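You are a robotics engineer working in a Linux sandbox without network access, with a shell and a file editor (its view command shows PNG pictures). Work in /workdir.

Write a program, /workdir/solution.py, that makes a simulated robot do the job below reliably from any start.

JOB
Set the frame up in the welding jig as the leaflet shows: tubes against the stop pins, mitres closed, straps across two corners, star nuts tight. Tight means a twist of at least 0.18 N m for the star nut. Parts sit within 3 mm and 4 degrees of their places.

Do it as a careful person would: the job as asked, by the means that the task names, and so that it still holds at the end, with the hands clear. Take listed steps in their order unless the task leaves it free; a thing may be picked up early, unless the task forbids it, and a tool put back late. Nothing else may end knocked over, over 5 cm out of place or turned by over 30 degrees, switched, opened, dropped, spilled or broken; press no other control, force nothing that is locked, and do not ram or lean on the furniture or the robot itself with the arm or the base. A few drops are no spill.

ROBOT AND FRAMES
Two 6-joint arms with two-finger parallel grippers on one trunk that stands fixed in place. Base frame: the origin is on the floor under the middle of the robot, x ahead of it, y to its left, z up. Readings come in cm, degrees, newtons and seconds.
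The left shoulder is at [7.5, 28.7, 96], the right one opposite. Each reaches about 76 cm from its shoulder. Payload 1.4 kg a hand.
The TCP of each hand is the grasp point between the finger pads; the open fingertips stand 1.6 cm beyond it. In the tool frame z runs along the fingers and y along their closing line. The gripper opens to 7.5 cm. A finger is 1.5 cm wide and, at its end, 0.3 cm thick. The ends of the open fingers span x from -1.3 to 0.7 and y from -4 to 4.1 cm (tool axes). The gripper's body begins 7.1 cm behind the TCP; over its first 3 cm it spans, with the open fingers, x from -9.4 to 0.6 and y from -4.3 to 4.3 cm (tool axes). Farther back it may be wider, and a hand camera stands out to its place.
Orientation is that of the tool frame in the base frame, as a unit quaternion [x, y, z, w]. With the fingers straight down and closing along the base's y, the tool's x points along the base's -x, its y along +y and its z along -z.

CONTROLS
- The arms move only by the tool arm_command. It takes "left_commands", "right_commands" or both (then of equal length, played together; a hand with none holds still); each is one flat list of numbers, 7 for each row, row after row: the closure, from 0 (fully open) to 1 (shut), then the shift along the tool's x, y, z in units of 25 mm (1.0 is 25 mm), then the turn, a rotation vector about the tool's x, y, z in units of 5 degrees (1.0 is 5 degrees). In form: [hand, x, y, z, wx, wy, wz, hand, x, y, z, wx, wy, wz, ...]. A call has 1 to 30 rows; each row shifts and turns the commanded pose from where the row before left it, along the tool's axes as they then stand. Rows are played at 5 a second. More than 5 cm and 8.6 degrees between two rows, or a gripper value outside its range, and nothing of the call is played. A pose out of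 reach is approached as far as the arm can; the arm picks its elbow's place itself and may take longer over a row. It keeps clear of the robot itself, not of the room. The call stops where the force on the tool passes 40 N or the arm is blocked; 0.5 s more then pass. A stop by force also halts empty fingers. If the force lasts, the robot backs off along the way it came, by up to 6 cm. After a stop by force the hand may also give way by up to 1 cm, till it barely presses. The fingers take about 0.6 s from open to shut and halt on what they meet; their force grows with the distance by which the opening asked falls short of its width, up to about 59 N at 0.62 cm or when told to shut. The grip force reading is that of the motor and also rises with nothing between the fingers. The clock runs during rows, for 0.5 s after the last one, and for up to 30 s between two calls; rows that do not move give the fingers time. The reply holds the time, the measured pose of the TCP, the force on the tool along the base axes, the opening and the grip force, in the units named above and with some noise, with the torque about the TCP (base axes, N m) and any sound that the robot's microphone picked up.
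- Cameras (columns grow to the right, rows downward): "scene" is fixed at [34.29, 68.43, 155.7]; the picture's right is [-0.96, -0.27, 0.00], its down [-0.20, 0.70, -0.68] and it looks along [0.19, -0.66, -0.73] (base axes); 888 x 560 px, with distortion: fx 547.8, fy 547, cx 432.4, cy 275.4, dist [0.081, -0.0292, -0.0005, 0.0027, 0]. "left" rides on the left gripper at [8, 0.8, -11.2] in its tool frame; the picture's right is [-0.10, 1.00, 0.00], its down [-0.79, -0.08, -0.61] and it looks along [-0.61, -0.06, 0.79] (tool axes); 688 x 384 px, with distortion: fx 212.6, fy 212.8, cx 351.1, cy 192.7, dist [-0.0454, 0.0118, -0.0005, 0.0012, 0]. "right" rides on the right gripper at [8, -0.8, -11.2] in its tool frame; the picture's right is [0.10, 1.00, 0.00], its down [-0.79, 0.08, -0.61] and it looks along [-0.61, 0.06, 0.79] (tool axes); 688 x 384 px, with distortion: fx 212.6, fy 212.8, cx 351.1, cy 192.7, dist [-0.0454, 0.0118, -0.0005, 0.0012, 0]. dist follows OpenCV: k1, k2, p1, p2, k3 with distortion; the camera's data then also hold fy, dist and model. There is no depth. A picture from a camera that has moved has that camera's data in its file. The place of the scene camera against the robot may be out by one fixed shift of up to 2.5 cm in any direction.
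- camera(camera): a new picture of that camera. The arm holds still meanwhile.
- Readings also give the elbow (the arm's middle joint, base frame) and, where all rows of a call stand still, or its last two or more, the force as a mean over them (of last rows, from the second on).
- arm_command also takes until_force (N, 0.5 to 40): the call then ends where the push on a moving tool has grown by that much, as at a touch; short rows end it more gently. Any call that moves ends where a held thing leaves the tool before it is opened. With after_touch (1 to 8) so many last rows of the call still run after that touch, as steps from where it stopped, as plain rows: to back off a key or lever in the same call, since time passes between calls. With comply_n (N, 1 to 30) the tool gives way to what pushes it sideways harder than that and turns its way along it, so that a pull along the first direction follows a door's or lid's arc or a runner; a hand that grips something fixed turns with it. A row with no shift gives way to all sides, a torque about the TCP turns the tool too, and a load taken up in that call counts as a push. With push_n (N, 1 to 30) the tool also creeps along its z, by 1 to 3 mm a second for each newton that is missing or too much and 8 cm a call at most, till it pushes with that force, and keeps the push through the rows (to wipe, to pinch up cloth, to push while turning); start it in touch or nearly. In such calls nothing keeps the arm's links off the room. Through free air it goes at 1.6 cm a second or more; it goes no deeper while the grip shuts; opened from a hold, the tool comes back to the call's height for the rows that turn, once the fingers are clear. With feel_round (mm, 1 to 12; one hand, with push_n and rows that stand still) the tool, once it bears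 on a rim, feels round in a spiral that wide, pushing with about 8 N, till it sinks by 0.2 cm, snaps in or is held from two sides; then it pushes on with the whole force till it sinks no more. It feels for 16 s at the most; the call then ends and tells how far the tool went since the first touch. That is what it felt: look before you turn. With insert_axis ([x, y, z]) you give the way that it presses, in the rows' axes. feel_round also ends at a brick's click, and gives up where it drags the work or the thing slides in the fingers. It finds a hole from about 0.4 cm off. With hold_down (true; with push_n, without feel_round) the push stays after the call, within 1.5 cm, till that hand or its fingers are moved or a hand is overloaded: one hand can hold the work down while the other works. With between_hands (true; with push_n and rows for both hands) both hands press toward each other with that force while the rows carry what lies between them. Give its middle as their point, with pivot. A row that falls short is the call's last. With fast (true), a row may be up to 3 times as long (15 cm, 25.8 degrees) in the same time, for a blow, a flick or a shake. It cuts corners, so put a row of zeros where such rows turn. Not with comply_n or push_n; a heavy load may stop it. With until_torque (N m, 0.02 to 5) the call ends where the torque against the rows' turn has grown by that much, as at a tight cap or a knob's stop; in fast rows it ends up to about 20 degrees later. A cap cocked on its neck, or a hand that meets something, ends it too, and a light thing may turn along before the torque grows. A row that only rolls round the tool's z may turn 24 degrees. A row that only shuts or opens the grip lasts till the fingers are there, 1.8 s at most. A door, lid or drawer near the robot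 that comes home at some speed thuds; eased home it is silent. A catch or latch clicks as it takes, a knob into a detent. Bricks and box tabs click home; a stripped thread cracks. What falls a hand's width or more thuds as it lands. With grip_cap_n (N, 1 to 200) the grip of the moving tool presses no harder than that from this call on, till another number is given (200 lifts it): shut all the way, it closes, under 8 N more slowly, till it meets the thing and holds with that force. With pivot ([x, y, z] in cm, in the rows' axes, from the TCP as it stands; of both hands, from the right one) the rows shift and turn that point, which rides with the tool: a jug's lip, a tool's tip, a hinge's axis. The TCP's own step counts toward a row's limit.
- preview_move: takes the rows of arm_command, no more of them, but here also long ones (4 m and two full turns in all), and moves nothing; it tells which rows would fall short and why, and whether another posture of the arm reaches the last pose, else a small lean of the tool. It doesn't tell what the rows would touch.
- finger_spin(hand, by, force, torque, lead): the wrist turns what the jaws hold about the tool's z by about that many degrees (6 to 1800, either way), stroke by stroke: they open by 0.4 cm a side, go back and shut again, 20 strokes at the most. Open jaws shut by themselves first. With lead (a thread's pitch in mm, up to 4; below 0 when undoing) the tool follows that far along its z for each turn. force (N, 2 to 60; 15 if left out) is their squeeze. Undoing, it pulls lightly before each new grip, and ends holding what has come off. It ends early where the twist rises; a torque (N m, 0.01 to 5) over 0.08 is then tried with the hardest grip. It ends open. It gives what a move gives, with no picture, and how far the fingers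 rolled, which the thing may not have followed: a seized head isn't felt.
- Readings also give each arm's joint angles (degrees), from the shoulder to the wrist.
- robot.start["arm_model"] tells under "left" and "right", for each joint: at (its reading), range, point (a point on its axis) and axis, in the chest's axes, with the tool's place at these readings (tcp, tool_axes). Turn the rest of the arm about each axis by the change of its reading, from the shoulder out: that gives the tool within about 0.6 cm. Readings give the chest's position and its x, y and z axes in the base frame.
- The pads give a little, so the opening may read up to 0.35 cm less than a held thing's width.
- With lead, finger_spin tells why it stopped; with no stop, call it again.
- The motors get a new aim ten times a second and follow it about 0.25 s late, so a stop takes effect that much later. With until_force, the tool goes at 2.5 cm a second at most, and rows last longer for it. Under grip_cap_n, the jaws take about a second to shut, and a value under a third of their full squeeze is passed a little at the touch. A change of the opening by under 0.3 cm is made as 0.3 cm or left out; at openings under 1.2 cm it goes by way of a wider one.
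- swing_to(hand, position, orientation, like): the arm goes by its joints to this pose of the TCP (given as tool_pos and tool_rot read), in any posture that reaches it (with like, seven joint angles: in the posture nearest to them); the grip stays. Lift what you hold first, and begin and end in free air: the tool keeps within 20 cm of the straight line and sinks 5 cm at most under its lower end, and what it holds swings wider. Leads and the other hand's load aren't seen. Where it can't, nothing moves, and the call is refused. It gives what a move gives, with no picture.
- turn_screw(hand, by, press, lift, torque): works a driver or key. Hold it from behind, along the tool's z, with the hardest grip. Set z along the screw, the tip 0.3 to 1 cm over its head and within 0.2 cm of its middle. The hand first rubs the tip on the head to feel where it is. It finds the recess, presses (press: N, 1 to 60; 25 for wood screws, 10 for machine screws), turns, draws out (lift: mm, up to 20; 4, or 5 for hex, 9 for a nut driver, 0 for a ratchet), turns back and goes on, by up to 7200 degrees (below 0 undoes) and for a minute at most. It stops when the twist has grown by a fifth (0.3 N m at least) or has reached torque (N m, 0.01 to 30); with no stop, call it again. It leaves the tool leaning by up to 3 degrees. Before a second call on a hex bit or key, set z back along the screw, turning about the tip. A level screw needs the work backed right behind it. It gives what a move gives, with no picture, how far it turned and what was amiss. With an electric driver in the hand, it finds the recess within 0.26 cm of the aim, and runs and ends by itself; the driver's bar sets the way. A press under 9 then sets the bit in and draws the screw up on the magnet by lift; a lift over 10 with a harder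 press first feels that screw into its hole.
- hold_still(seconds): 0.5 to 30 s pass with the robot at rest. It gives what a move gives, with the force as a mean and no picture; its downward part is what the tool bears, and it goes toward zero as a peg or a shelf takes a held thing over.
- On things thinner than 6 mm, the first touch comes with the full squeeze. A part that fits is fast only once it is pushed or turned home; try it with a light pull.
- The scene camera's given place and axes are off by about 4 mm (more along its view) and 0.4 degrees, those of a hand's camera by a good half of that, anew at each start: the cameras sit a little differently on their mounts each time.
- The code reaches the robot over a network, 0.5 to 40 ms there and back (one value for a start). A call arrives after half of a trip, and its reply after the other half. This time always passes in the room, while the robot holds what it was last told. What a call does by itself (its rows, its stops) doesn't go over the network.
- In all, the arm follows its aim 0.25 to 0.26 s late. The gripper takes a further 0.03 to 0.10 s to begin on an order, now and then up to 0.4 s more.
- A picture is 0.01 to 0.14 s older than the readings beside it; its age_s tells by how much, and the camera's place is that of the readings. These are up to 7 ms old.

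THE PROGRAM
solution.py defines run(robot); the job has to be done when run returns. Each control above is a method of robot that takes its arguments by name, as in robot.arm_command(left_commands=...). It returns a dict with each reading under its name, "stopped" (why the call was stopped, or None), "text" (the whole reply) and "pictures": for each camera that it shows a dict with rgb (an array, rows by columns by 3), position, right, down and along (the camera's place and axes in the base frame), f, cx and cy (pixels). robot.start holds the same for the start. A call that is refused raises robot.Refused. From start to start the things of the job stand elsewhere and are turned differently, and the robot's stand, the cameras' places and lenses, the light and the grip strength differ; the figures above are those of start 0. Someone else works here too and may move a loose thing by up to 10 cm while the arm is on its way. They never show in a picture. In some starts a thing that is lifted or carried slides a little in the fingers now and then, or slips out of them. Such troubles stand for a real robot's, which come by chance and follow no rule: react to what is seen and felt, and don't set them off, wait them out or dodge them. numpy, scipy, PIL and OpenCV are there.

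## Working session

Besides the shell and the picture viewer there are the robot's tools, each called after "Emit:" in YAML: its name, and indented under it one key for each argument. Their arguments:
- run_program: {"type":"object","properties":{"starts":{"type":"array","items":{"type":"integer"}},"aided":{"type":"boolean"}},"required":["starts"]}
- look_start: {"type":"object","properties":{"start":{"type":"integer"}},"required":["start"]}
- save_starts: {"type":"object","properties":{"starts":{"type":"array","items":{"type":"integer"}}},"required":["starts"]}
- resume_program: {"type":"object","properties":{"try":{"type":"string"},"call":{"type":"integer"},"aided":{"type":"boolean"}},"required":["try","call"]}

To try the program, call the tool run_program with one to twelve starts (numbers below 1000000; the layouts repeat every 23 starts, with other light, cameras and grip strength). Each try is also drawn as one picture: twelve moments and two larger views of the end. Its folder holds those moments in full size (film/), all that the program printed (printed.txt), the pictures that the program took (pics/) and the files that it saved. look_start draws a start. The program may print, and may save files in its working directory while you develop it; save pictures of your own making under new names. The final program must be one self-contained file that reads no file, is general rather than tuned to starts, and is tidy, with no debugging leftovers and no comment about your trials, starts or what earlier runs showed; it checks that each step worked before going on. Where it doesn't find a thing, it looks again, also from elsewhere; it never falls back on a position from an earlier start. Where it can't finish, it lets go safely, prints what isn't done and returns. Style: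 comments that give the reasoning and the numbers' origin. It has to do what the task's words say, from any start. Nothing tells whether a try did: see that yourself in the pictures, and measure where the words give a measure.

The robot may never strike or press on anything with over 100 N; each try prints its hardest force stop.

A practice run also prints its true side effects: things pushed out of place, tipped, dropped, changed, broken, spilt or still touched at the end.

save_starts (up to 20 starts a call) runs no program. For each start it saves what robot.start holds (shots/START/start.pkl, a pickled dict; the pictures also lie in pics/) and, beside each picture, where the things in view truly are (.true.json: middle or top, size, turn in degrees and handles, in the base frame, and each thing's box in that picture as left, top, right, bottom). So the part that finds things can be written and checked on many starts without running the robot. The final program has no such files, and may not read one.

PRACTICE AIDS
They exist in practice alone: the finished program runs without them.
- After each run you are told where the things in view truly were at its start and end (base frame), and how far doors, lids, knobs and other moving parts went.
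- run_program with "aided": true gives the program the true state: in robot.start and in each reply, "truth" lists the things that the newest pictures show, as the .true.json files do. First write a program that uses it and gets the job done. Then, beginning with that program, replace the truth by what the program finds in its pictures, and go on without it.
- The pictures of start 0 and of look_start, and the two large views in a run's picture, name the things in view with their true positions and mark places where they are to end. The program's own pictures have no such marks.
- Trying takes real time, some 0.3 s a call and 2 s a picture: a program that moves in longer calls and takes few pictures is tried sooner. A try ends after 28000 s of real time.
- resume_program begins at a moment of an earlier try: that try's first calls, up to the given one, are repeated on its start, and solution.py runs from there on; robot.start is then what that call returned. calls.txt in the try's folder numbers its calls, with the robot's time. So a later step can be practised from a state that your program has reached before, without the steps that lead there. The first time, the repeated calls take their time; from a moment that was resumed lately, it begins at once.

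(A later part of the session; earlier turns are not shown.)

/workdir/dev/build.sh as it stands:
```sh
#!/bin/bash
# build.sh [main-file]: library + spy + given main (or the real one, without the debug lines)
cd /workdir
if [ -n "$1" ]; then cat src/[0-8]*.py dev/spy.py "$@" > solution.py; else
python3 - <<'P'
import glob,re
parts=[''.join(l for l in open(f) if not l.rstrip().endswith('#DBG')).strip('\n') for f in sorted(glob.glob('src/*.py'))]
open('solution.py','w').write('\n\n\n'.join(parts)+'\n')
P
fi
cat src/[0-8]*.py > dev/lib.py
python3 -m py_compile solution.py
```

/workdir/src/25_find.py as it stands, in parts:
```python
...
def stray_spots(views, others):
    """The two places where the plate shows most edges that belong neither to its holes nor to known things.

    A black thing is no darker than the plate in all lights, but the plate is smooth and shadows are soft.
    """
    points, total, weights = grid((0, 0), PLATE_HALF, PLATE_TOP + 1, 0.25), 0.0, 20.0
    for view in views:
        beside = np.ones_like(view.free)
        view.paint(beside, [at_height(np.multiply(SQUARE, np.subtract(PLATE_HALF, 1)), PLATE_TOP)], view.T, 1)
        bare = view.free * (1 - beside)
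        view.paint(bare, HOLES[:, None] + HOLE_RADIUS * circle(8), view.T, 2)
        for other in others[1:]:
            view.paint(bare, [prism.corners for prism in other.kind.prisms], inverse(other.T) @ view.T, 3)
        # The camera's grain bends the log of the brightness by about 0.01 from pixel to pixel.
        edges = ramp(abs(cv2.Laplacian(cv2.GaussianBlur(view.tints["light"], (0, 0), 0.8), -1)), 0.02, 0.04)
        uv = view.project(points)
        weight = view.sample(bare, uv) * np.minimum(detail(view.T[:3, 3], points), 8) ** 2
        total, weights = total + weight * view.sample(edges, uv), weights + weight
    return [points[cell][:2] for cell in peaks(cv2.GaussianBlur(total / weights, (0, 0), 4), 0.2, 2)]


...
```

```bash
cd /workdir && cat src/60_hands.py
```

```text
# ---------------------------------------------------------------- taking and putting

# Where to try for a hole: at the aim a few times, as each try lands about 1 mm off at random,
# then round it.  Rubbing circles are wider than any miss, since friction holds the part back.
PECKS, RUB = np.vstack([np.zeros((3, 3)), 0.25 * circle(4)]), np.vstack([0.4 * circle(8), 0.2 * circle(6), 0 * UP])
# The aim leads a sliding part by so much at most, which presses with some 2 N.
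PUSH = np.array([0.7, 0.7, 0.5, 0, 0, 2.0])


def from_under_plate(part):
    """The plate stands on feet.  This shift takes what is lower than its top 6 mm clear of its edge."""
    points = apply(part.T, part.kind.points)
    if points[:, 2].min() < PLATE_TOP - 1 and not in_plate(part.T):
        points = points[points[:, 2] < PLATE_TOP - 1]
        for shift in np.linspace(0, 4, 21)[:, None, None] * circle(8):
            clear = (abs(points + shift[:, None])[..., :2] - PLATE_HALF).max(-1).min(-1)
            if clear.max() > 0.6:
                return shift[clear.argmax()]
    return np.zeros(3)


def in_plate(T):
    """Whether a pin with this pose stands in one of the plate's holes."""
    return T[2, 2] > 0.9 and over_plate(T[:3, 3])


def dropped_onto(T, goal):
    """The pose that a flat thing takes when it is let go at T over its goal."""
    return flat(*T[:2, 3], goal[2, 3], heading(T[:3, 0]))


def offset(part, goal):
    """How far the worst corner of a part is from its place at the goal; a round part may be turned."""
    if part.kind in (PIN, NUT):
        return norm(apply(part.T, (0 * UP, UP)) - apply(goal, (0 * UP, UP))).max()
    corners = part.kind.prisms[0].corners
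    return norm(apply(part.T, corners) - apply(goal @ GRIPS[part.kind].alike, corners)).max(-1).min()


class Hands(Bench):
    """Takes parts up and puts them down."""

    def sight(self, arm, part):
        """Looks at a part that the hand hovers over; returns it as the hand has to go for it."""
        view = self.look(arm)
        seen = (fit_part if part.put else fit_either_way)([view], part, self.others(part))
        print("   sight", part.kind.name, gap(part.T, seen.T), round(seen.apparent[2, 3] - seen.T[2, 3], 2), round(seen.share, 2), round(seen.worst, 2), seen.seen)  #DBG
        if not is_there(seen):
            self.forget(part)
            raise Trouble(f"the {part.kind.name} is not where it should be")
        before, part.T = part.T, seen.T
        if before[:3, 2] @ seen.T[:3, 2] < 0:
            raise Trouble(f"the {part.kind.name} is the other way round")
        return Part(part.kind, seen.apparent)

    @staticmethod
    def check_hold(arm):
        """The pads give by up to 3.5 mm; any other opening means a wrong grip or none."""
        if abs(arm.opening - arm.load.width) > 0.45:
            raise Trouble(f"the fingers stand {arm.opening} cm apart, which does not fit a {arm.load.kind.name}")

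    def inspect(self, arm):
        """Measures how the load sits in the fingers."""
        view, load = self.look(arm), arm.load
        self.check_hold(arm)
        view.doubt, axes = np.zeros((6, 6)), view.tool[:3, :3]
        # One picture tells little of depth and tilt, so these stay near how it was gripped.  Only
        # a flat thing shows well enough how it has sagged about the closing line.
        gripped = Part(load.kind, view.tool @ load.gripped)
        prior = freedom((0.1, 0.03, load.depth_doubt), (0.4, 0.6 if load.kind in (PIN, NUT) else 2, 0.4), axes,
                        apply(view.tool, PAD) - gripped.place)
        seen = fit_part([view], gripped, [], prior, (4, 2.5, 2) if load.kind in (PIN, NUT) else (7, 4, 2.5, 2))
        print("   inspect", gap(load.gripped, inverse(view.tool) @ seen.T), round(seen.share, 2), round(seen.worst, 2), seen.seen, arm.opening)  #DBG
        load.T, load.fit = inverse(view.tool) @ seen.T, seen.share

    def grasp(self, arm, part, seen, grip):
        """Comes down on a part that has just been sighted and shuts the fingers on it."""
        grips = GRIPS[part.kind]
        T = most_like(grips.tools(seen)[0][grip], arm.tool())
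        arm.settle(shifted(T, HOVER * UP), 0.2)
        arm.glide(T, 5)
        arm.settle(T, 0.15, tries=3)
        print("   at grip", gap(T, arm.tool()))  #DBG
        if arm.tool()[2, 3] - T[2, 3] > 0.5:
            raise Trouble(f"the fingers do not get down beside the {part.kind.name}")
        if abs(T[2, 1]) > 0.2:          # tilted fingers go deepest if the lower one slides on the ground
            arm.glide(shifted(T, -0.5 * UP), 3, free=False)
        arm.grip(0)
        print("   gripped", gap(T, arm.tool()), arm.opening, arm.reply[arm.side + "_gripper_force"])  #DBG
        self.forget(part)
        held = inverse(arm.tool()) @ seen.T
        if grips.rolls[grip]:           # it rolls about the top edge that the upper finger has caught
            held = shifted(held @ pose(turn(0, np.degrees(np.arctan(held[1, 2] / held[1, 1])))), abs(T[2, 1]) * UP)
        held[1, 3] -= apply(held, grips.middle[grip] * UP)[1]
        load = arm.load = Part(part.kind, held)
        load.gripped, load.width, load.lifted = held, grips.width[grip], False
        load.depth_doubt = 0.25 if abs(T[2, 1]) > 0.1 else 0.07
        self.check_hold(arm)

    def lift(self, arm):
        """Raises the load by the hover's height, and checks that it has come along."""
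        T = arm.tool()
        away = from_under_plate(Part(arm.load.kind, T @ arm.load.T))
        if away.any():
            T = shifted(T, away + 0.15 * UP)
            arm.glide(T, 3)
            arm.settle(T, 0.2, tries=3)
        T = shifted(T, HOVER * UP)
        arm.glide(T, 5, free=False)
        print("   lifted", gap(T, arm.tool()))  #DBG
        if T[2, 3] - arm.tool()[2, 3] > 1.8:
            raise Trouble(f"the {arm.load.kind.name} is caught")
        arm.load.lifted = True
        self.inspect(arm)

    def bring(self, arm, goal, aside=0):
        """Carries the load to just over a goal."""
        self.travel(arm, arm.joints(arm.holding(goal, HOVER * UP + aside)))
        self.inspect(arm)

    def enter(self, arm, goal, depth):
        """Joins a pin and its hole, or a hole and its stud, which meet depth over the goal.

        What stays on the rim, or 5 mm lower on the chamfer, is rubbed round under 2 N.  An aim that is
        merely lower would bend the soft wrist and skid away, so each joint is given its own share of that push.
        """
        def past_rim():
            return arm.over(goal) < depth - 0.4

        mouth, home = apply(arm.load.T, arm.load.kind.bottom * UP), -0.3 * UP
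        for tries, aside in enumerate(PECKS):
            # A nut goes on so little that the hand would sink as far with one that has rolled over.
            if arm.load.kind is NUT and not is_there(arm.load):
                raise Trouble("the nut sits askew in the fingers")
            arm.settle(arm.holding(goal, (depth + 0.35) * UP + aside), 0.08, mouth)
            state(arm, goal, "above")  #DBG
            arm.glide(arm.holding(goal, (depth - 0.8) * UP + aside), 4, free=False)
            state(arm, goal, "peck")  #DBG
            if past_rim():
                arm.glide(arm.holding(goal, home), 4, free=False)
                state(arm, goal, "seat")  #DBG
            if arm.over(goal) > depth - 0.8:
                circles = arm.joints(arm.holding(goal, (depth - 0.4) * UP + aside + RUB))
                arm.follow(circles + give(arm.q, mouth, 2), free=False)
                state(arm, goal, "rub")  #DBG
                if past_rim():
                    arm.glide(arm.holding(goal, home), 4, free=False)
                    state(arm, goal, "seat")  #DBG
            if past_rim():
                # The motors' readings miss how the arm bends under the push; the plate's holes show it.
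                self.look(arm)
                state(arm, goal, "seen")  #DBG
                # Past the chamfer it drops the rest by itself.  If it always stops just short
                # of that, it rather sits deeper in the fingers than measured.
                if arm.over(goal) < depth - 0.7 + 0.02 * tries:
                    arm.load.lifted = False
                    return
            arm.glide(arm.holding(goal, (depth + 0.6) * UP + aside), 4, free=False)
            self.inspect(arm)
        raise Trouble(f"the {arm.load.kind.name} does not go in")

    @staticmethod
    def lower(arm, goal, aside=0):
        """Brings the load down past its neighbours till it rests."""
        arm.settle(arm.holding(goal, aside + 2.6 * UP), 0.12)
        arm.glide(arm.holding(goal, aside + 0.4 * UP), 4)
        state(arm, goal, "low")  #DBG
        for beyond in (0.3, 0.9):
            arm.glide(arm.holding(goal, aside - beyond * UP), 4, free=False)
            state(arm, goal, "seat")  #DBG
            if arm.over(goal) < 0.2:
                break
        if arm.over(goal) > 0.7:        # the lowest thing that it could have met is 1 cm high
            raise Trouble(f"the {arm.load.kind.name} does not come to rest where it should")
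        arm.load.lifted = False

    def slide_home(self, arm, goal):
        """Slides the resting load onto the goal, by what the camera shows of it and of the holes.

        Friction holds it back against the soft arm, so the aim moves on while a miss remains.
        """
        ahead, kind = np.zeros(6), arm.load.kind
        for looks in range(5):
            view = self.look(arm)
            held = view.tool @ arm.load.T
            # Pushed against its neighbours, it may have risen; otherwise the plate tells its height best.
            likely = held if arm.over(goal) > 0.15 else dropped_onto(held, goal)
            seen = fit_part([view], Part(kind, likely), self.others(), freedom((0.12, 0.12, 0.07), (0.3, 0.3, 0.7)))
            print("   slide", gap(goal, held), gap(goal, seen.T), round(seen.fit, 2), seen.seen, ahead)  #DBG
            arm.load.T = inverse(view.tool) @ nudged(held, gap(likely, seen.T) * (1, 1, 0, 0, 0, 1))
            for pushes in range(4):
                held = arm.tool() @ arm.load.T
                if offset(Part(kind, dropped_onto(held, goal)), goal) < 0.1 + 0.02 * looks and arm.over(goal) < 0.3:
                    if not pushes:
                        return
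                    break
                if pushes or looks:
                    ahead = np.clip(ahead + 0.7 * gap(held, goal), -PUSH, PUSH * (1, 1, 0, 1, 1, 1))
                arm.glide(arm.holding(nudged(goal, ahead), -0.1 * UP), 3, free=False)

    def let_go(self, arm, opening):
        """Takes the spring out of the arm, opens the fingers and rises."""
        arm.load = None
        arm.follow([arm.q], free=False)
        arm.grip(opening)
        T = arm.tool()
        if abs(T[2, 1]) > 0.7:          # the lower finger is under the part
            arm.glide(shifted(T, -2.5 * T[:3, 2]), 4)
        self.rise(arm)

    @staticmethod
    def rise(arm):
        """Straight up by the hover's height, or as much of it as the joints allow."""
        ways = shifted(arm.tool(), np.linspace(0, HOVER, 8)[:, None] * UP)
        arm.glide(ways[np.cumprod(joint_room(arm.joints(ways[1:])) > 0.5).sum()], 5)

    def release(self, arm, goal, opening):
        """Lets go of the load at its goal and measures where it lies."""
        held = arm.tool() @ arm.load.T
        part = Part(arm.load.kind, pose(goal[:3, :3], (*held[:2, 3], goal[2, 3])), put=True)
        self.let_go(arm, opening)
        self.parts.append(part)
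        self.sight(arm, part)

    def topple(self, arm, T, level, opening):
        """Sets the load down on its edge with the tool turned as at T, and looks how it has fallen."""
        goal = T @ arm.load.T
        goal[2, 3] += level + 0.1 - apply(goal, arm.load.kind.points)[:, 2].min()
        self.bring(arm, goal)
        self.lower(arm, goal)
        self.dropped.add(arm.load.kind)
        self.let_go(arm, opening)
        self.search(goal[:3, 3])

    def shove(self, part):
        """Pushes a part that no grip gets at toward the open, with the shut fingertips."""
        points, hand = apply(part.T, part.kind.points), hand_points(0)
        if part.kind is PIN and part.T[2, 2] < -0.9:        # one that stands on its head is pushed over by its shank
            points = points[points[:, 2] > part.place[2] + 2] - 1.5 * UP
        before, after, pushes = self.relief(), self.relief(part), []
        for _ in range(3000):
            arm, point = self.arms[self.chance.integers(2)], points[self.chance.integers(len(points))]
            way, roll, lean, yaw, length = self.chance.uniform((0, -115, 0, -40, 1.5), (360, 115, 60, 40, 5))
            way, outward = turn(2, way), heading(point - arm.base[:3, 3])
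            ahead, aside, _ = ((points - point) @ way).T
            R, met = pointing(outward + roll, lean, outward + yaw), abs(aside) < 0.6
            start = point + (ahead[met].min() - 1.3) * way[:, 0] + (points[met, 2].min() + 0.7 - point[2]) * UP
            shifts = np.linspace(0, length, 4)[:, None] * way[:, 0]
            tools = pose(R, start + shifts * (1 + 1.1 / length) - FINGERTIP * R[:, 2])
            if (arm.play([*tools, shifted(tools[0], HOVER * UP)]).min() > 2 and before.room(apply(tools[0], hand)) > 0.1
                    and after.room(apply(tools, hand)).min() >= 0):
                heights = after.under(points + shifts[:, None])
                cramped = (heights > points[:, 2, None] + 0.3).mean((1, 2)) + (heights[..., 0] < 0).mean(1)
                # The robot is toward -x; a push through the middle turns the part least.
                pushes.append((cramped[1:].mean() + 0.02 * shifts[-1, 0] + 0.01 * abs(aside.mean()), arm, tools))
        if not pushes:
            self.parts.remove(part)     # it may have been mistaken, so it is sought anew
            raise Trouble(f"no finger gets at the {part.kind.name}")
        _, arm, tools = min(pushes, key=lambda push: push[0])
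        self.travel(arm, arm.joints(shifted(tools[0], HOVER * UP)), 0)
        self.look(arm)
        arm.settle(shifted(tools[0], HOVER * UP), 0.2)
        self.forget(part)
        self.dropped.add(part.kind)
        for T in (tools[0], tools[-1], tools[-2]):
            arm.glide(T, 3, free=False)
        self.rise(arm)
        self.search(tools[-1, :3, 3])

    def lay_down(self, arm):
        """Puts a load that cannot go where it should on the nearest free spot of the bench."""
        load, relief = arm.load, self.relief()
        self.rise(arm)
        R = (arm.tool() @ load.T)[:3, :3]
        # What is nearly upright is set upright.  Else a pin is laid flat, and anything else left to topple.
        top = UP if R[2, 2] > 0.7 else unit(R[2] * (1, 1, 0)) if load.kind is PIN else R[2]
        R = Rotation.align_vectors([UP], [R @ top])[0].as_matrix() @ R
        turns = pose(turn(2, np.arange(0, 360, 20)) @ R, -(load.kind.points @ R.T)[:, 2].min() * UP)
        goals = (pose(p=self.spots(3, 0, 7))[:, None] @ turns).reshape(-1, 4, 4)
        tools, opening = goals @ inverse(load.T), arm.opening + 1.2
        good = np.flatnonzero(np.minimum(arm.play(tools), arm.play(shifted(tools, HOVER * UP))) > 5)
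        for k in good[np.argsort(norm(tools[good] - arm.tool())[:, :3].sum(1))]:
            hand = apply(shifted(tools[k], 0.5 * UP), hand_points(opening))
            if relief.bears(apply(goals[k], load.kind.points), 0) and relief.room(hand) > 0.5:
                self.bring(arm, goals[k])
                self.lower(arm, goals[k])
                return self.release(arm, goals[k], opening)
        raise Trouble(f"there is no spot to put the {load.kind.name} down")

    def empty_hand(self):
        """Puts down what the working hand holds, and takes the hand out of what it was doing."""
        arm = self.busy
        if arm:
            load = arm.load
            if load and load.lifted and arm.grip(0) > 0.5:
                return self.lay_down(arm)
            if load:
                self.dropped.add(load.kind)
            self.let_go(arm, min(max(arm.opening, arm.asked, load.width if load else 0) + 0.8, FULL_OPENING))
```

```bash
cd /workdir && cat src/70_job.py src/90_run.py
```

```text
# ---------------------------------------------------------------- the job

class Place:
    """Where a part belongs.

    A part with a depth is joined to a hole or stud so high over its pose.  A tube comes down
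    aside of its pose, clear of the pins and of the tubes before it, and then slides home.
    """

    def __init__(self, name, kind, T, depth=None, aside=(0, 0, 0)):
        self.name, self.kind, self.T, self.depth, self.aside = name, kind, T, depth, np.array(aside)
        self.corrections, self.tight = 0, False

    def guesses(self):
        """The poses, with their priors, from which a part that is here will be found."""
        if self.kind is not NUT:
            return [(self.T, RESTING)]
        return [(flat(*self.T[:2, 3], z, yaw), ON_STUD)
                for z in np.linspace(NUT_SEATED, NUT_STARTED, 3) for yaw in (0, 20, 40)]


# A nut slips 9 mm down its stud before the thread takes, and is then six turns off the strap.
NUT_SEATED, NUT_STARTED, THREAD_PITCH = PLATE_TOP + 4.02, PLATE_TOP + 4.78, 0.125
TWIST = 0.35            # N m; as the stop comes late the nut gets about 0.6, well over the 0.18 asked
PATIENCE = 14           # troubles after which the job is given up
STROKE = 170            # degrees that fit into one call


def leaflet_steps():
    """The places to fill, step by step, with the pins' holes as the leaflet's view from above shows them.

    The tubes are 2 cm square and the pins' heads 2.5 cm thick, so a tube's middle lies 2.25 cm inside its pins.
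    """
    tube, strap = PLATE_TOP + 1, PLATE_TOP + 2.5
    return [
        [Place(f"stop pin at ({x}, {y})", PIN, flat(x, y, PLATE_TOP + 1.2), 2.0)
         for x, y in ((2.5, 12.5), (-2.5, 12.5), (-7.5, 7.5), (-7.5, -7.5))],
        [Place("left tube", SHORT, flat(0, 10.25, tube), aside=(0, -0.3, 0))],
        [Place("near tube", LONG, flat(-5.25, 0, tube, 90), aside=(0.25, -0.6, 0))],
        [Place("far tube", LONG, flat(5.25, 0, tube, -90), aside=(0.2, -0.3, 0))],
        [Place("right tube", SHORT, flat(0, -10.25, tube, 180), aside=(0, -0.35, 0))],
        [Place(f"{side} strap", STRAP, flat(*stud, strap, 45), 2.7) for side, stud in zip(("left", "right"), STUDS)],
        [Place(f"{side} star nut", NUT, flat(*stud, NUT_STARTED), 0.95) for side, stud in zip(("left", "right"), STUDS)],
    ]


class Job(Hands):
    """Works through the leaflet's steps, always going by what was last seen."""

    def __init__(self, robot):
        super().__init__(robot)
        self.steps = leaflet_steps()
        self.places = sum(self.steps, [])
        self.likely = [(place.kind, *guess) for place in self.places for guess in place.guesses()]
        self.checked = None             # the stage at which the jig was last looked over
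        self.troubles = 0
        self.attempt, self.mishaps = None, []       # the arm and the tool's pose being gone for, and those that failed

    def occupant(self, place):
        """The part that is at a place, or so near that it need not be lifted again."""
        for part in self.parts:
            if part.kind is place.kind:
                if offset(part, place.T) < (0.3 if part.kind is PIN else 1.0):
                    return part

    def filled(self, place):
        """Parts are asked to be within 3 mm; half of that is aimed at, with more allowed after each try."""
        part = self.occupant(place)
        if not part or part.kind in (PIN, NUT) or any(nut.tight for nut in self.steps[-1]):
            return bool(part)           # these cannot be shifted, and what is clamped is not forced
        covered = place.kind in TUBES and any(self.occupant(strap) for strap in self.steps[-2])
        return offset(part, place.T) < 0.17 + 0.05 * place.corrections + 0.1 * covered

    # ---- placing

    def fill(self, places):
        """Does the first leg of the cheapest way to fill one of the places."""
        kind, ways = places[0].kind, []
        taken = [self.occupant(place) for place in self.places]
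        if any(self.occupant(place) for place in places):
            places = [place for place in places if self.occupant(place)][:1]
            parts = [self.occupant(places[0])]
        else:
            parts = [part for part in self.parts if part.kind is kind and part not in taken]
            # One that has strayed onto the plate comes first, as it may be in the way of the others.
            parts = [part for part in parts if over_plate(apply(part.T, kind.points)).any()
                     and part.place[2] > 1.3] or parts
        for part in parts:
            relief = self.relief(part)
            ways.append(plan_legs(self.arms, part, [place.T for place in places],
                                  lambda: resting_places(kind, relief, self.spots(6, 0, 5.5)), relief, self.mishaps))
        legs = min(ways, key=lambda way: way[0])[1]
        if legs:
            self.carry(legs[0], next((place for place in places if place.T is legs[0][3].part.T), None))
        elif parts[0] in taken:         # it stays as it is unless that is too far out
            places[0].corrections += 1
        else:
            self.shove(parts[0])
            self.troubles += 1

    def carry(self, leg, place):
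        """Takes a part from one stop to the next, which is a place in the jig or only a rest."""
        start, which, grip, end = leg
        arm, part = self.arms[which], start.part
        taken, put = (stop.cost[which, grip].argmin() for stop in (start, end))
        self.attempt = arm, start.tools[grip, taken]
        self.travel(arm, arm.joints(shifted(start.tools[grip, taken], HOVER * UP)), start.opening(grip, taken))
        seen = self.sight(arm, part)
        lies_near = place and self.occupant(place) is part
        if lies_near:
            if self.filled(place):
                return
            place.corrections += 1
        self.grasp(arm, part, seen, grip)
        T = arm.tool() if lies_near else end.tools[grip, put]
        goal, opening = most_like(end.part.T @ end.grips.alike, T @ arm.load.T), end.opening(grip, put)
        if not lies_near:
            self.lift(arm)
            self.attempt = arm, T
            if end.grips.topples[grip]:
                return self.topple(arm, T, goal[2, 3] + part.kind.bottom, opening)
            aside = place.aside if place else 0
            self.bring(arm, goal, aside)
            depth = place.depth if place else 2.0 * (part.kind is PIN and in_plate(goal))
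            self.enter(arm, goal, depth) if depth else self.lower(arm, goal, aside)
        if place and place.kind not in (PIN, NUT):
            self.slide_home(arm, goal)
        self.release(arm, goal, opening)

    # ---- tightening

    def longest_stroke(self, nut):
        """An arm, the tool's pose at the start of its best clockwise stroke on the seated nut, and that stroke's arc.

        Where upright fingers are out of reach, leaning ones go round the stud's axis.
        """
        grips, relief = GRIPS[NUT], self.relief(nut)
        T = grips.tools(Part(NUT, flat(*nut.place[:2], NUT_SEATED)))[0]
        T = np.tile(T[:, ::-1], (1, 2, 1, 1))
        step, strokes = 720 / T.shape[1], []
        roomy = np.array([relief.room(apply(row, hand_points(NUT_WIDTH + 1.8))) > 0.3 for row in T])
        for arm in self.arms:
            play = np.minimum(arm.play(T), arm.play(shifted(T, HOVER * UP)) + 2)
            even = abs(np.diff(arm.joints(T), axis=1)).max(-1) < 2.5 * step
            for least in (3, 5):
                good = roomy & (play > least)
                for poses, row in zip(T, good[:, 1:] & good[:, :-1] & even):
                    for run, in ndimage.find_objects(ndimage.label(row)[0]):
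                        spare = max(run.stop - run.start - int(STROKE / step), 0)
                        first, last = run.start + spare // 2, run.stop - (spare + 1) // 2
                        arc, lean = (last - first) * step, np.degrees(np.arccos(-poses[0, 2, 2]))
                        # Nearly stretched, the arm wavers; so joint travel in hand is worth a shorter stroke.
                        strokes.append((arc - lean + spare / 10 + 10 * least, arm, poses[first], arc))
        if not strokes:
            raise Trouble("no hand can turn the nut")
        return max(strokes, key=lambda stroke: stroke[0])[1:]

    def nut_height(self, arm, nut, place):
        """Measures how far a nut on its stud still is over the strap."""
        view = self.look(arm)
        seen = max((fit_part([view], Part(NUT, T), self.others(nut), prior) for T, prior in place.guesses()),
                   key=lambda part: part.share)
        print("   nut", seen.place, round(seen.place[2] - NUT_SEATED, 2), round(seen.share, 2))  #DBG
        if not is_there(seen):
            self.forget(nut)
            raise Trouble("the nut is not on its stud")
        nut.T = seen.T
        return seen.place[2] - NUT_SEATED

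    def tighten(self, place):
        """Runs a nut down stroke by stroke till it resists."""
        nut = self.occupant(place)
        axis = pose(p=(*place.T[:2, 3], 0))
        nut.T[:2, 3] = axis[:2, 3]
        arm, start, arc = self.longest_stroke(nut)
        print("   stroke", arm.side, arc, np.degrees(np.arccos(-start[2, 2])))  #DBG
        opening = NUT_WIDTH + 1.8

        def hand(turned, height):
            return shifted(axis @ pose(turn(2, -turned)) @ inverse(axis) @ start, np.multiply.outer(height, UP))

        self.travel(arm, arm.joints(hand(0, HOVER)), opening)
        height = self.nut_height(arm, nut, place)
        arm.settle(hand(0, HOVER), 0.2)
        arm.glide(hand(0, height), 5)
        ahead, back = arc * eased(int(arc / 6.4) + 1), arc * (1 - eased(int(arc / 6.4) + 1))
        for _ in range(int(9 * 360 / arc)):         # six turns, and three in case the thread takes late
            arm.settle(hand(0, height), 0.25, tries=2)
            arm.grip(0)
            if abs(arm.opening - NUT_WIDTH) > 0.45:
                raise Trouble("the fingers do not close on the nut")
            height = max(height - THREAD_PITCH * arc / 360, 0)
            try:
                # The aim sinks 2 mm more than the thread does, which presses lightly for it to take.
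                arm.follow(arm.joints(hand(ahead, height - 0.2)), free=False, until_torque=TWIST)
                turned = arc
            except Stopped:
                turned = wrap(heading(start[:3, 1]) - heading(arm.tool()[:3, 1]))
                print("    stopped", turned, height)  #DBG
                if self.resists(arm, hand, turned):
                    self.let_go(arm, opening)
                    place.tight = self.nut_height(arm, nut, place) < 0.25
                    if not place.tight:
                        raise Trouble("the nut resists before it is down on the strap")
                    return
            print("   turned", gap(hand(turned, height), arm.tool()), np.array(arm.reply[arm.side + "_ft_torque"]))  #DBG
            arm.grip(opening)
            arm.follow(arm.joints(hand(back[back < turned + 1], height)))
        raise Trouble("the nut does not get tight")

    @staticmethod
    def resists(arm, hand, turned):
        """Whether the gripped nut stands a steady twist, as the motors' torque shows it."""
        height = arm.tool()[2, 3] - hand(turned, 0)[2, 3]
        for ahead in range(3, 16, 2):
            arm.send([arm.joints(hand(turned + ahead, height))] * 4)
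            twist = arm.reply[arm.side + "_ft_torque"][2]
            print("   resists", ahead, twist, gap(hand(turned, height), arm.tool()))  #DBG
            if twist > 0.45:        # the 0.18 asked, on top of what the joints' friction may add
                return True
        return False

    # ---- the whole

    def check_jig(self, stage):
        """Measures all that is in the jig anew from three sides, once at each stage; says whether it did."""
        if self.checked == stage:
            return False
        self.checked = stage
        self.review(self.look_over(np.array([place.T[:3, 3] for place in self.places]), 3, 10))
        return True

    def advance(self):
        """Does the next thing that is to be done; says whether there was one."""
        if not self.surveyed:
            self.survey()
            return True
        for step in self.steps:
            if places := [place for place in step if not self.filled(place)]:
                kind = places[0].kind
                if kind in (STRAP, NUT) and self.check_jig(kind.name):      # these cover what is under them
                    return True
                if kind in self.missing():
                    self.search(np.zeros(3))
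                    if kind in self.missing():
                        raise Trouble(f"a {kind.name} was not found")
                else:
                    self.fill(places)
                return True
        for place in self.steps[-1]:
            if not place.tight:
                self.tighten(place)
                return True
        return self.check_jig("end")

    def recover(self):
        """Gets the hand empty and clear, then looks what has become of the things near it."""
        if self.busy and self.surveyed:
            place = self.busy.tool()[:3, 3]
            self.empty_hand()
            self.search(place)

    def work(self):
        """Advances till all is done or patience is at an end, and recovers after each trouble."""
        upset = False
        for _ in range(80):             # twelve parts with up to four legs each, looks, tightening and second tries
            try:
                if upset:
                    self.recover()
                    upset = False
                if not self.advance():
                    break
                self.attempt = None
            except (Trouble, ValueError) as trouble:        # a fit or a plan without a solution raises the latter
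                print("Trouble:", trouble)
                isinstance(trouble, Trouble) or say("BUG", __import__("traceback").format_exc()[-600:])  #DBG
                upset, self.troubles = True, self.troubles + 1
                self.mishaps, self.attempt = self.mishaps + [self.attempt] * bool(self.attempt), None
            if self.troubles > PATIENCE:
                break

    def withdraw(self):
        """Takes the empty hands back to where they began."""
        for step in (self.empty_hand, self.park, lambda: [arm.swing(arm.home) for arm in self.arms]):
            try:
                step()
            except (Trouble, ValueError) as trouble:
                print("Trouble:", trouble)

    def done(self, place):
        """Whether a place was last seen filled within the 3 mm and 4 degrees that are asked."""
        part = self.occupant(place)
        if not part or part.kind in (PIN, NUT):
            return bool(part) and (part.kind is PIN or place.tight)
        miss = gap(part.T, place.T)
        return norm(miss[:3]) < 0.3 and abs(wrap(miss[5], 180)) < 4

    def left_undone(self):
        return [place.name for place in self.places if not self.done(place)]


def run(robot):
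    job = Job(robot)
    try:
        job.work()
    finally:
        job.withdraw()
        undone = job.left_undone()
        print("Not done: " + ", ".join(undone) if undone else "The frame is set up and both nuts are tight.")
```

```bash
cd /workdir && sed -i 's/bends the log of the brightness by about 0.01 from pixel to pixel/bends the log of the brightness by up to 0.01 from pixel to pixel/' src/25_find.py && grep -n "grain bends" src/25_find.py && dev/build.sh && cp solution.py /tmp/final_058.py && cat dev/h.py dev/j.py dev/spy.py | head -120; sed -n 1,248p src/50_bench.py
```

```text
250:        # The camera's grain bends the log of the brightness by up to 0.01 from pixel to pixel.
PIN_GOALS=[flat(x,y,PLATE_TOP+1.2) for x,y in ((2.5,12.5),(-2.5,12.5),(-7.5,7.5),(-7.5,-7.5))]
def state(a,goal,tag):
    r=a.reply; P=a.tool()@a.load.T; tip=apply(P,(0,0,a.load.kind.bottom))-apply(goal,(0,0,a.load.kind.bottom))
    print(f'   [{a.robot.n}]',tag,'tip',tip,'rot',gap(goal,P)[3:],'F',np.array(r[a.side+'_contact_force']),'M',np.array(r[a.side+'_ft_torque']),'open',a.opening,r['stopped'] or '')
def describe(b,leg):
    a,arm,g,c=leg; G=a.grips.taking[0][g]; out=f"{'LR'[arm]} {a.part.kind.name} p{np.degrees(np.arctan2(-G[2,0],-G[2,2])):.0f} t{np.degrees(np.arcsin(G[2,1])):.0f}"
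    for s in (a,c):
        k=s.cost[arm,g].argmin(); T=s.tools[g,k]; out+=f" {s.part.place} lean{np.degrees(np.arccos(-T[2,2])):.0f} j{b.arms[arm].play(T):.0f} r{s.room[g,k]:.1f}"
    return out
def truth(a,name):
    print('   truth',[(t['centre'],t['yaw'],t['tilt']) for t in a.robot.truth if name in t['name'] and 'holder' not in t['name']])

def quick(b,sides):
    global CHAT
    CHAT=False; views=[]
    for a in b.arms: a.swing(b.waiting(a))
    for a in b.arms: views+=b.find_jig(a)
    for a in b.arms:
        if a.side in sides:
            pts=b.spots(3,1.5,2); pts=pts[(a.sign*pts[:,1]>10)&(abs(pts[:,1])<52)]; had=np.zeros(len(pts))
            views+=[b.look_at(a,pts,had,5) for _ in range(3)]
    b.find_bounds(views); b.pick_out(views,(5,0),(27,58))
def best_leg(b,kind,goals,done=()):
    best=(np.inf,)
    for p in b.parts:
        if p.kind is kind and p not in done:
            rel=b.relief(p); c,legs=plan_legs(b.arms,p,goals,lambda:resting_places(kind,rel,b.spots(6,0,5)),rel)
            if c<best[0]: best=(c,legs)
    print('LEG',round(best[0],2),len(best[1]),describe(b,best[1][0])); return best[1]
def raw(a,rows,**opt):
    t=a.reply['clock']; r=a.note(a.robot.arm_command(**{a.side+'_commands':list(map(float,np.ravel(rows)))},**opt)); a.aim=None
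    print('   raw',opt.keys(),round(r['clock']-t,1),'s:',' / '.join(l for l in r['text'].split('\n') if not l.startswith(('left_','right_','clock','chest','truth')))[:400])
    return r
CHAT=False
def plate_in_base(b):
    p=(b.arms[0].mount@inverse(nudged(b.arms[0].base,b.arms[0].errors[MOUNT])))[:3,3]
    return np.array([41+5*round((p[0]-41)/5),0.5+5*round((p[1]-0.5)/5),74])
_TN={'stop pin':'red stop pin','long tube':'long mitred tube','short tube':'short mitred tube','strap':'corner strap','star nut':'star nut','pin holder':'stop pin holder'}
def true_of(b,p,tr):
    c=[t for t in tr if t['name']==_TN[p.kind.name]]
    if not c: return ''
    o=plate_in_base(b); t=min(c,key=lambda t:norm(t['centre']-o-p.place)); mid=apply(p.T,(0,0,-1.0 if p.kind is PIN else 0))
    return f"true-belief {t['centre']-o-mid} tilt {t['tilt']} vs {np.degrees(np.arccos(np.clip(p.T[2,2],-1,1))):.0f}"+(f" yaw {wrap(t['yaw']-heading(p.T[:3,0]),180):.1f}" if p.kind not in(PIN,NUT) else '')
def wrapm(cls,name,before=None,after=None):
    f=getattr(cls,name)
    def g(self,*a,**k):
        if before: before(self,*a,**k)
        r=f(self,*a,**k)
        if after: after(self,*a,**k)
        return r
    setattr(cls,name,g)
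def clock(b): return f"[{b.arms[0].robot.n} {b.arms[0].robot.clock:.0f}s cpu{time.process_time():.0f}]"
wrapm(Job,'carry',lambda b,leg,place:print('LEG',clock(b),describe(b,leg),place and place.name))
wrapm(Job,'advance',snap)
wrapm(Job,'recover',lambda b:(print('RECOVER',clock(b)),snap(b)))
wrapm(Job,'tighten',lambda b,p:print('TIGHTEN',clock(b)))
wrapm(Job,'pick_out',None,lambda b,*a:print('   picked out; missing',[k.name for k in b.missing()],clock(b)))
wrapm(Job,'survey',None,lambda b:print('   parts',[(p.kind.name[:6],p.place.round(0).tolist(),round(float(p.fit),2)) for p in b.parts]))
wrapm(Job,'inspect',None,lambda b,a:a.robot.truth and print('      ',true_of(b,Part(a.load.kind,a.tool()@a.load.T),a.robot.truth)))
def finish(b):
    say('END',clock(b),'troubles',b.troubles,'undone',len(b.left_undone()),b.left_undone()[:2])
PATIENCE=12
def run(robot):
    b=Job(Spy(robot))
    try: b.work(); b.withdraw(); finish(b)
    finally: dump()
import resource
def finish(b):
    say('END',clock(b),'troubles',b.troubles,'undone',len(b.left_undone()),b.left_undone()[:2],resource.getrusage(0).ru_maxrss//1000,'MB')
wrapm(Job,'shove',lambda b,p:say('SHOVE',clock(b),p.kind.name,p.place.round(0),p.T[2,:3].round(1)))
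wrapm(Job,'topple',lambda b,*a:say('TOPPLE',clock(b)))
_po=Job.pick_out
def _po2(b,views,*a):
    old=list(b.parts); _po(b,views,*a); tr=[t for e in LOG[-len(views):] for t in e['truth']]
    if len(old)>3:
        for p in b.parts:
            if p not in old: print('   FOUND',p.kind.name,p.place,p.T[2,:3],round(p.fit,2),true_of(b,p,tr))
        for k in set(b.missing()): print('   MISSING',k.name,{(*(np.array(t['centre'])-plate_in_base(b)).round(0).tolist(),t['tilt']) for t in tr if t['name']==_TN[k.name]})
Job.pick_out=_po2
import pickle,time
np.set_printoptions(suppress=True,precision=2,linewidth=200)
LOG=[]; TRUTH={}
import builtins
_dbg=open('dbg.txt','w',buffering=1)
def say(*a): builtins.print(*a); builtins.print(*a,file=_dbg)
def print(*a):
    builtins.print(*a,file=_dbg)
    if a and str(a[0]).startswith(('Trouble','SLID')): builtins.print(' '.join(map(str,a)).replace('Trouble: ','! ')[:110])
class Spy:
    def __init__(s,robot): s.r=robot; s.start=robot.start; s.Refused=robot.Refused; s.n=0; s.truth=[]; s.clock=0; s.reply=None
    def __getattr__(s,k):
        f=getattr(s.r,k)
        def g(**kw):
            s.n+=1; r=f(**kw); s.reply=r; s.clock=r.get('clock',s.clock)
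            if k=='camera':
                s.last=r['pictures'][kw['camera']]; s.truth=r.get('truth',[])
            return r
        return g
_look=Bench.look
def _spy_look(self,arm):
    pre=arm.tool(); q0=arm.q; v=_look(self,arm); r=arm.robot
    if CHAT: print(f'  [{r.n}] look {arm.side} holes {getattr(v,"holes",0)} corr',gap(pre,arm.tool()),'sd',np.sqrt(np.diag(v.doubt_at(arm.tool()[:3,3]))))
    pic=dict(r.last); pic['rgb']=cv2.imencode('.png',pic['rgb'])[1] if KEEP else None
    LOG.append(dict(n=r.n,side=arm.side,pic=pic,T=v.T,lens=arm.lens(),opening=arm.opening,truth=r.truth,holes=getattr(v,'holes',0),
        parts=[(p.kind.name,p.T) for p in self.parts],load=arm.load and (arm.load.kind.name,arm.load.T),wood=arm.wood,doubt=v.doubt,q=arm.q))
    v.n=r.n
    return v
Bench.look=_spy_look; KEEP=True
MOVES=[]
def dump(): pickle.dump(LOG,open('log.pkl','wb')); pickle.dump(MOVES,open('moves.pkl','wb'))
CHAT=True
_follow=Arm.follow
def _spy_follow(self,path,*a,**k):
    q0=self.q; r=_follow(self,path,*a,**k); miss=self.q-path[-1]
    MOVES.append(dict(side=self.side,n=self.robot.n,q0=q0,path=np.array(path),q=self.q,free=k.get('free',True),load=self.load and (self.load.kind.name,self.load.T),
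        F=self.reply[self.side+'_contact_force'],M=self.reply[self.side+'_ft_torque'],aim=backward(self.aim)))
    if CHAT and abs(miss).max()>0.6: print(f'  [{self.robot.n}] miss',miss,'rows',len(path),'peak',abs(np.diff(np.r_[[q0],path],axis=0)).max(0).round(1))
    return r
Arm.follow=_spy_follow
_KINDS={k.name:k for k in (PIN,LONG,SHORT,STRAP,NUT,HOLDER)}
# ---------------------------------------------------------------- keeping track of the bench

CLEARANCE = 2.0      # what hand and load keep over things on their way; the arm strays 1 cm at most


class Bench:
    """Both arms, and what they have seen on the bench."""

    def __init__(self, robot):
        self.arms = [Arm(robot, side) for side in ("left", "right")]
        self.parts = []                     # the loose things that rest somewhere, as last seen
        self.likely = []                    # where else they may be, as (kind, pose, prior)
        self.dropped = set()                # the kinds of which one may have fallen
        self.backdrop = np.zeros(grid((0, 0), Relief.REACH, 0, Relief.STEP).shape[:2], np.float32)
        self.area = np.array([(-24.0, -58.0), (32.0, 64.0)])        # the arms' reach, till the bench's edges are seen
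        self.busy = None                    # the arm that is over the bench
        self.surveyed = False
        self.chance = np.random.default_rng(0)

    def others(self, part=None):
        return JIG + [other for other in self.parts if other is not part]

    def forget(self, part):
        self.parts.remove(part)
        self.likely.append((part.kind, part.T, RESTING))

    def relief(self, without=None):
        """The bench as it is now.  Its outer 3 cm count as sunken, so that nothing is put there."""
        points = grid((0, 0), Relief.REACH, 0, Relief.STEP)[..., :2]
        sunken = ((points < self.area[0] + 3) | (points > self.area[1] - 3)).any(-1) & (self.backdrop == 0)
        return Relief(self.others(without), self.backdrop - np.float32(0.05) * sunken)

    def spots(self, step, z=0.0, inset=0.0):
        """A field of points over the bench."""
        return grid(self.area.mean(0), np.ptp(self.area, axis=0) / 2 - inset, z, step).reshape(-1, 3)

    # ---- getting about

    @staticmethod
    def waiting(arm):
        """Drawn in, raised and swivelled away from the other arm and the jig."""
        return np.array([65.0 * arm.sign, 10, 85, 75, 0, 0])

    def park(self):
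        if self.busy:
            self.travel(self.busy, self.waiting(self.busy))
            self.busy = None

    @staticmethod
    def headroom(arm, q, relief):
        """How far hand and load are over all within 2 cm of them, at any array of readings q.

        An empty hand may be searching, so it reckons with things as tall as the studs anywhere.
        """
        points = hand_points(max(arm.opening, arm.asked))[::3]
        if arm.load:
            points = np.vstack([points, apply(arm.load.T, arm.load.kind.points)])
        points = apply(arm.tool(q), points)
        return (points[..., 2] - np.maximum(relief.under(points)[..., -1], 0 if arm.load else STUD_TOP)).min(-1)

    @staticmethod
    def raised(way, rises, outward):
        """Readings with the hand so much higher and farther out, by shoulder and elbow.

        A folded arm's wrist keeps the hand's slant; a stretched arm draws back once it rises past 9 cm.
        """
        folded = ramp(way[:, 2], 100, 130)
        outward = outward - 0.7 * np.maximum(rises - 9, 0) * (1 - folded)
        goals = forward(way)[:, :3, 3] + rises[:, None] * UP + outward[:, None] * turn(2, way[:, 0])[..., 0]

        def moved(steps):
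            return way + steps @ np.eye(6)[1:3] - np.outer(folded * steps.sum(-1), np.eye(6)[3])

        for _ in range(4):
            miss, J = slopes(lambda s: forward(moved(s))[:, :3, 3] - goals, 2)
            across = J.swapaxes(1, 2)
            steps = np.linalg.solve(across @ J + 1e-3 * np.eye(2), across @ miss[..., None])[..., 0]
            way = np.clip(moved(-steps), JOINT_LOW + 1, JOINT_HIGH - 1)
        return way

    def travel(self, arm, q, opening=None):
        """Takes the hand to the readings q, no higher than need be, so that a load has not far to fall."""
        if not joint_room(q) > 0.2:
            raise Trouble(f"the {arm.side} arm cannot reach there")
        if self.busy is not arm:
            self.park()
            self.busy = arm
        # Stations lie about 2 cm apart (a degree moves the camera or a tube's end by 0.2 cm);
        # the way rises, and bulges out from the robot, by 1 cm at most from one to the next.
        step = gap(forward(arm.q), forward(q))
        count = int((norm(step[:3]) + 0.2 * norm(step[3:])) / 2) + 2
        way, relief = np.linspace(arm.q, q, count), self.relief()
        needs = shifts = np.zeros((2, count))
        apart = abs(np.arange(count) - np.arange(count)[:, None])
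        for _ in range(20):
            stations = self.raised(way, *shifts)
            lack = np.clip([CLEARANCE - self.headroom(arm, stations, relief), -arm.trunk_room(stations)], 0, 2)
            if lack.max() < 0.1:
                break
            needs = np.where(lack > 0, shifts + lack, needs)
            shifts = (needs[:, None] - np.maximum(apart - 1, 0)).max(-1)
        arm.sweep(*stations, q, opening=opening)

    # ---- looking

    def look(self, arm):
        """A picture, with its pose and the arm's model corrected by the holes that it shows."""
        view = arm.picture()
        things = self.others()[1:] + ([Part(arm.load.kind, arm.tool() @ arm.load.T)] if arm.load else [])
        rims = (HOLES[:, None] + HOLE_RADIUS * circle(6)).reshape(-1, 3)
        arm.learn(view, HOLES[in_sight(view, rims, things).reshape(-1, 6).mean(1) > 0.8])
        if arm.wood is None:
            arm.wood = wood_hue(view)
        view.tints = tint_maps(view, arm.wood)
        return view

    def viewpoints(self, arm, points):
        """Tool poses, drawn at random, that point at some of the points from free air."""
        count = 2500
        yaw, lean, roll, distance = self.chance.uniform((-40, 0, -110, 8), (40, 50, 110, 32), (count, 4)).T
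        aims = points[self.chance.integers(len(points), size=count)] + self.chance.normal(0, 3, (count, 3)) * (1, 1, 0)
        outward = heading((aims - arm.base[:3, 3]).T)
        R = pointing(outward + roll, lean, outward + yaw)
        T = pose(R, aims - R[..., 2] * distance[:, None])
        T = T[(arm.play(T) > 4) & (T[:, 2, 3] < 32)]
        return T[self.headroom(arm, arm.joints(T), self.relief()) > CLEARANCE]

    def look_at(self, arm, points, count, enough):
        """So many pictures, each of which adds most to the detail in which the points have been seen, up to enough."""
        def shown(cameras, points):
            seen = arm.field.sample(arm.field.free, arm.field.project(apply(inverse(cameras), points), pose()))
            return seen * detail(cameras[:, None, :3, 3], points)

        views, had = [], np.zeros(len(points))
        for _ in range(count):
            if len(T := self.viewpoints(arm, points)):
                cameras = T @ arm.lens()
                gain = np.maximum(np.minimum(shown(cameras, points), enough) - had, 0).sum(1)
                gain *= 1 + np.minimum(shown(cameras, HOLES).sum(1) / 50, 1)       # holes in sight fix the pose
                self.travel(arm, arm.joints(T[gain.argmax()]), FULL_OPENING)
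                views.append(self.look(arm))
                had = np.maximum(had, shown(views[-1].T[None], points)[0])
        return views

    def find_jig(self, arm):
        """Looks along the bench, from the middle of the arms' reach outward, till the plate is found."""
        self.park()
        self.busy = arm
        for x, y in ((46, 12), (46, 27), (46, -3), (56, 12), (38, 12), (46, 42), (46, -18)):
            outward = heading((x, y) - arm.mount[:2, 3])
            R = pointing(outward, np.arange(0, 60, 3), outward)
            q = arm.joints(pose(R, (x, y, TABLE_HEIGHT) - R @ (0, 0, 28)))
            arm.sweep(q[(joint_room(q) > 4).argmax()])
            if arm.anchor(arm.picture()):
                return
        raise Trouble("the jig's plate was not found")

    def find_bounds(self, views):
        """Finds the bench's near and left edge and the leaflet, by what is broad and not wooden."""
        points = grid((0, 0), Relief.REACH, 0, Relief.STEP)
        x, y, pale = points[:, 0, 0], points[0, :, 1], from_above(views, "grey", points, [])
        self.area[0, 0] = x[(np.median(pale[:, abs(y) < 45], 1) > 0.7) & (x < -13)].max(initial=self.area[0, 0])
        self.area[1, 1] = y[(np.median(pale[abs(x) < 20], 0) > 0.7) & (y > 45)].min(initial=self.area[1, 1])
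        # The leaflet stands behind the plate, is 27 cm high and leans back by 20 degrees.
        pale *= np.outer(x > PLATE_HALF[0] + 5, abs(y) < 35)
        broad = ndimage.maximum_filter(ndimage.uniform_filter(pale, 27) > 0.65, 21)
        self.backdrop = np.minimum(np.maximum.accumulate(broad).cumsum(0) * Relief.STEP * 2.7, 27).astype(np.float32)

    def missing(self):
        return [kind for kind in (HOLDER, LONG, SHORT, STRAP, NUT, PIN)
                for _ in range(kind.count - sum(part.kind is kind for part in self.parts))]

    def pick_out(self, views, middle, reach, caution=0.0):
        """Adds the missing things that the views show within reach of the middle."""
        for kind in dict.fromkeys(self.missing()):
            while kind in self.missing():
                others = self.others()
                guesses = (pin_guesses(views, others, middle, reach) if kind is PIN else
                           flat_guesses(views, kind, others, middle, reach, kind in self.dropped))
                # The leaflet's foot, its drawings and the robot's own slab look much like parts.
                guesses = [(T, prior) for T, prior in guesses
                           if not self.backdrop[tuple(Relief.cells(T[:3, 3]))] and T[0, 3] > self.area[0, 0]]
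                guesses += [guess[1:] for guess in self.likely if guess[0] is kind]
                part = seek(views, kind, others, guesses, caution)
                if part is None:
                    break
                print("   found", kind.name, part.place, part.T[:3, 2], round(part.fit, 2))  #DBG
                self.parts.append(part)

    def review(self, views):
        """Measures anew the things that the views show well, and forgets those that are gone."""
        for part in list(self.parts):
            sharp = [view for view in finest(views, part.place) if detail(view.T[:3, 3], part.place) > 5]
            seen = sharp and fit_either_way(sharp, part, self.others(part))
            if seen and seen.seen > len(part.kind.prisms[0].outline):
                print("   review", part.kind.name, part.place, gap(part.T, seen.T), round(seen.fit, 2), seen.seen)  #DBG
                if is_there(seen):
                    part.T = seen.T
                else:
                    self.forget(part)

    def look_over(self, points, count, enough):
        """So many pictures of the points, each point by the arm whose shoulder is nearer."""
        nearer = np.argmin([norm(points - arm.base[:3, 3]) for arm in self.arms], 0)
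        views = []
        for arm in sorted(self.arms, key=lambda arm: arm is not self.busy):
            own = points[nearer == self.arms.index(arm)]
            views += self.look_at(arm, own, round(count * len(own) / len(points)), enough)
        return views

    def search(self, place):
        """Looks round a place, then farther and farther, till nothing is missing.

        A thing is moved by 10 cm at most and seldom bounces farther, so that much is searched
        first, and twice.  While there are more pictures to come, only a clear fit is believed.
        """
        spots, views = self.spots(2, 1.5, 2), []
        for reach, count, caution in ((13, 3, 0.15), (13, 3, 0.1), (26, 6, 0.05), (130, 14, 0)):
            near = spots[norm(spots[:, :2] - place[:2]) < reach]
            if len(near):
                views += self.look_over(near, count, 7)
                self.review(views)
                if reach > 13:          # what does not lie flat near by may have been knocked anywhere
                    self.dropped |= set(self.missing())
                self.pick_out(views, (near.max(0) + near.min(0))[:2] / 2, np.ptp(near, axis=0)[:2] / 2 + 12, caution)
                if not self.missing():
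                    return

    def survey(self):
        """Finds the jig with both arms, and all that lies on the bench."""
        views, self.busy = [], None
        for arm in self.arms:
            arm.swing(self.waiting(arm))
        for arm in self.arms:
            if arm.base is arm.mount:
                self.find_jig(arm)
                views.append(self.look(arm))
            # Holes that are seen from several sides settle the arm's model; then comes its half of the bench.
            views += self.look_at(arm, HOLES, 2, 9)
            self.find_bounds(views)
            points = self.spots(3, 1.5, 2)
            views += self.look_at(arm, points[(arm.sign * points[:, 1] > 10) & (abs(points[:, 1]) < 52)], 5, 5)
        self.find_bounds(views)
        middle, reach = self.area.mean(0), np.ptp(self.area, axis=0) / 2
        self.pick_out(views, middle, reach)
        if self.missing():
            self.pick_out(views + self.look_over(self.spots(3, 1.5, 2), 12, 7), middle, reach)
        self.surveyed = True
```

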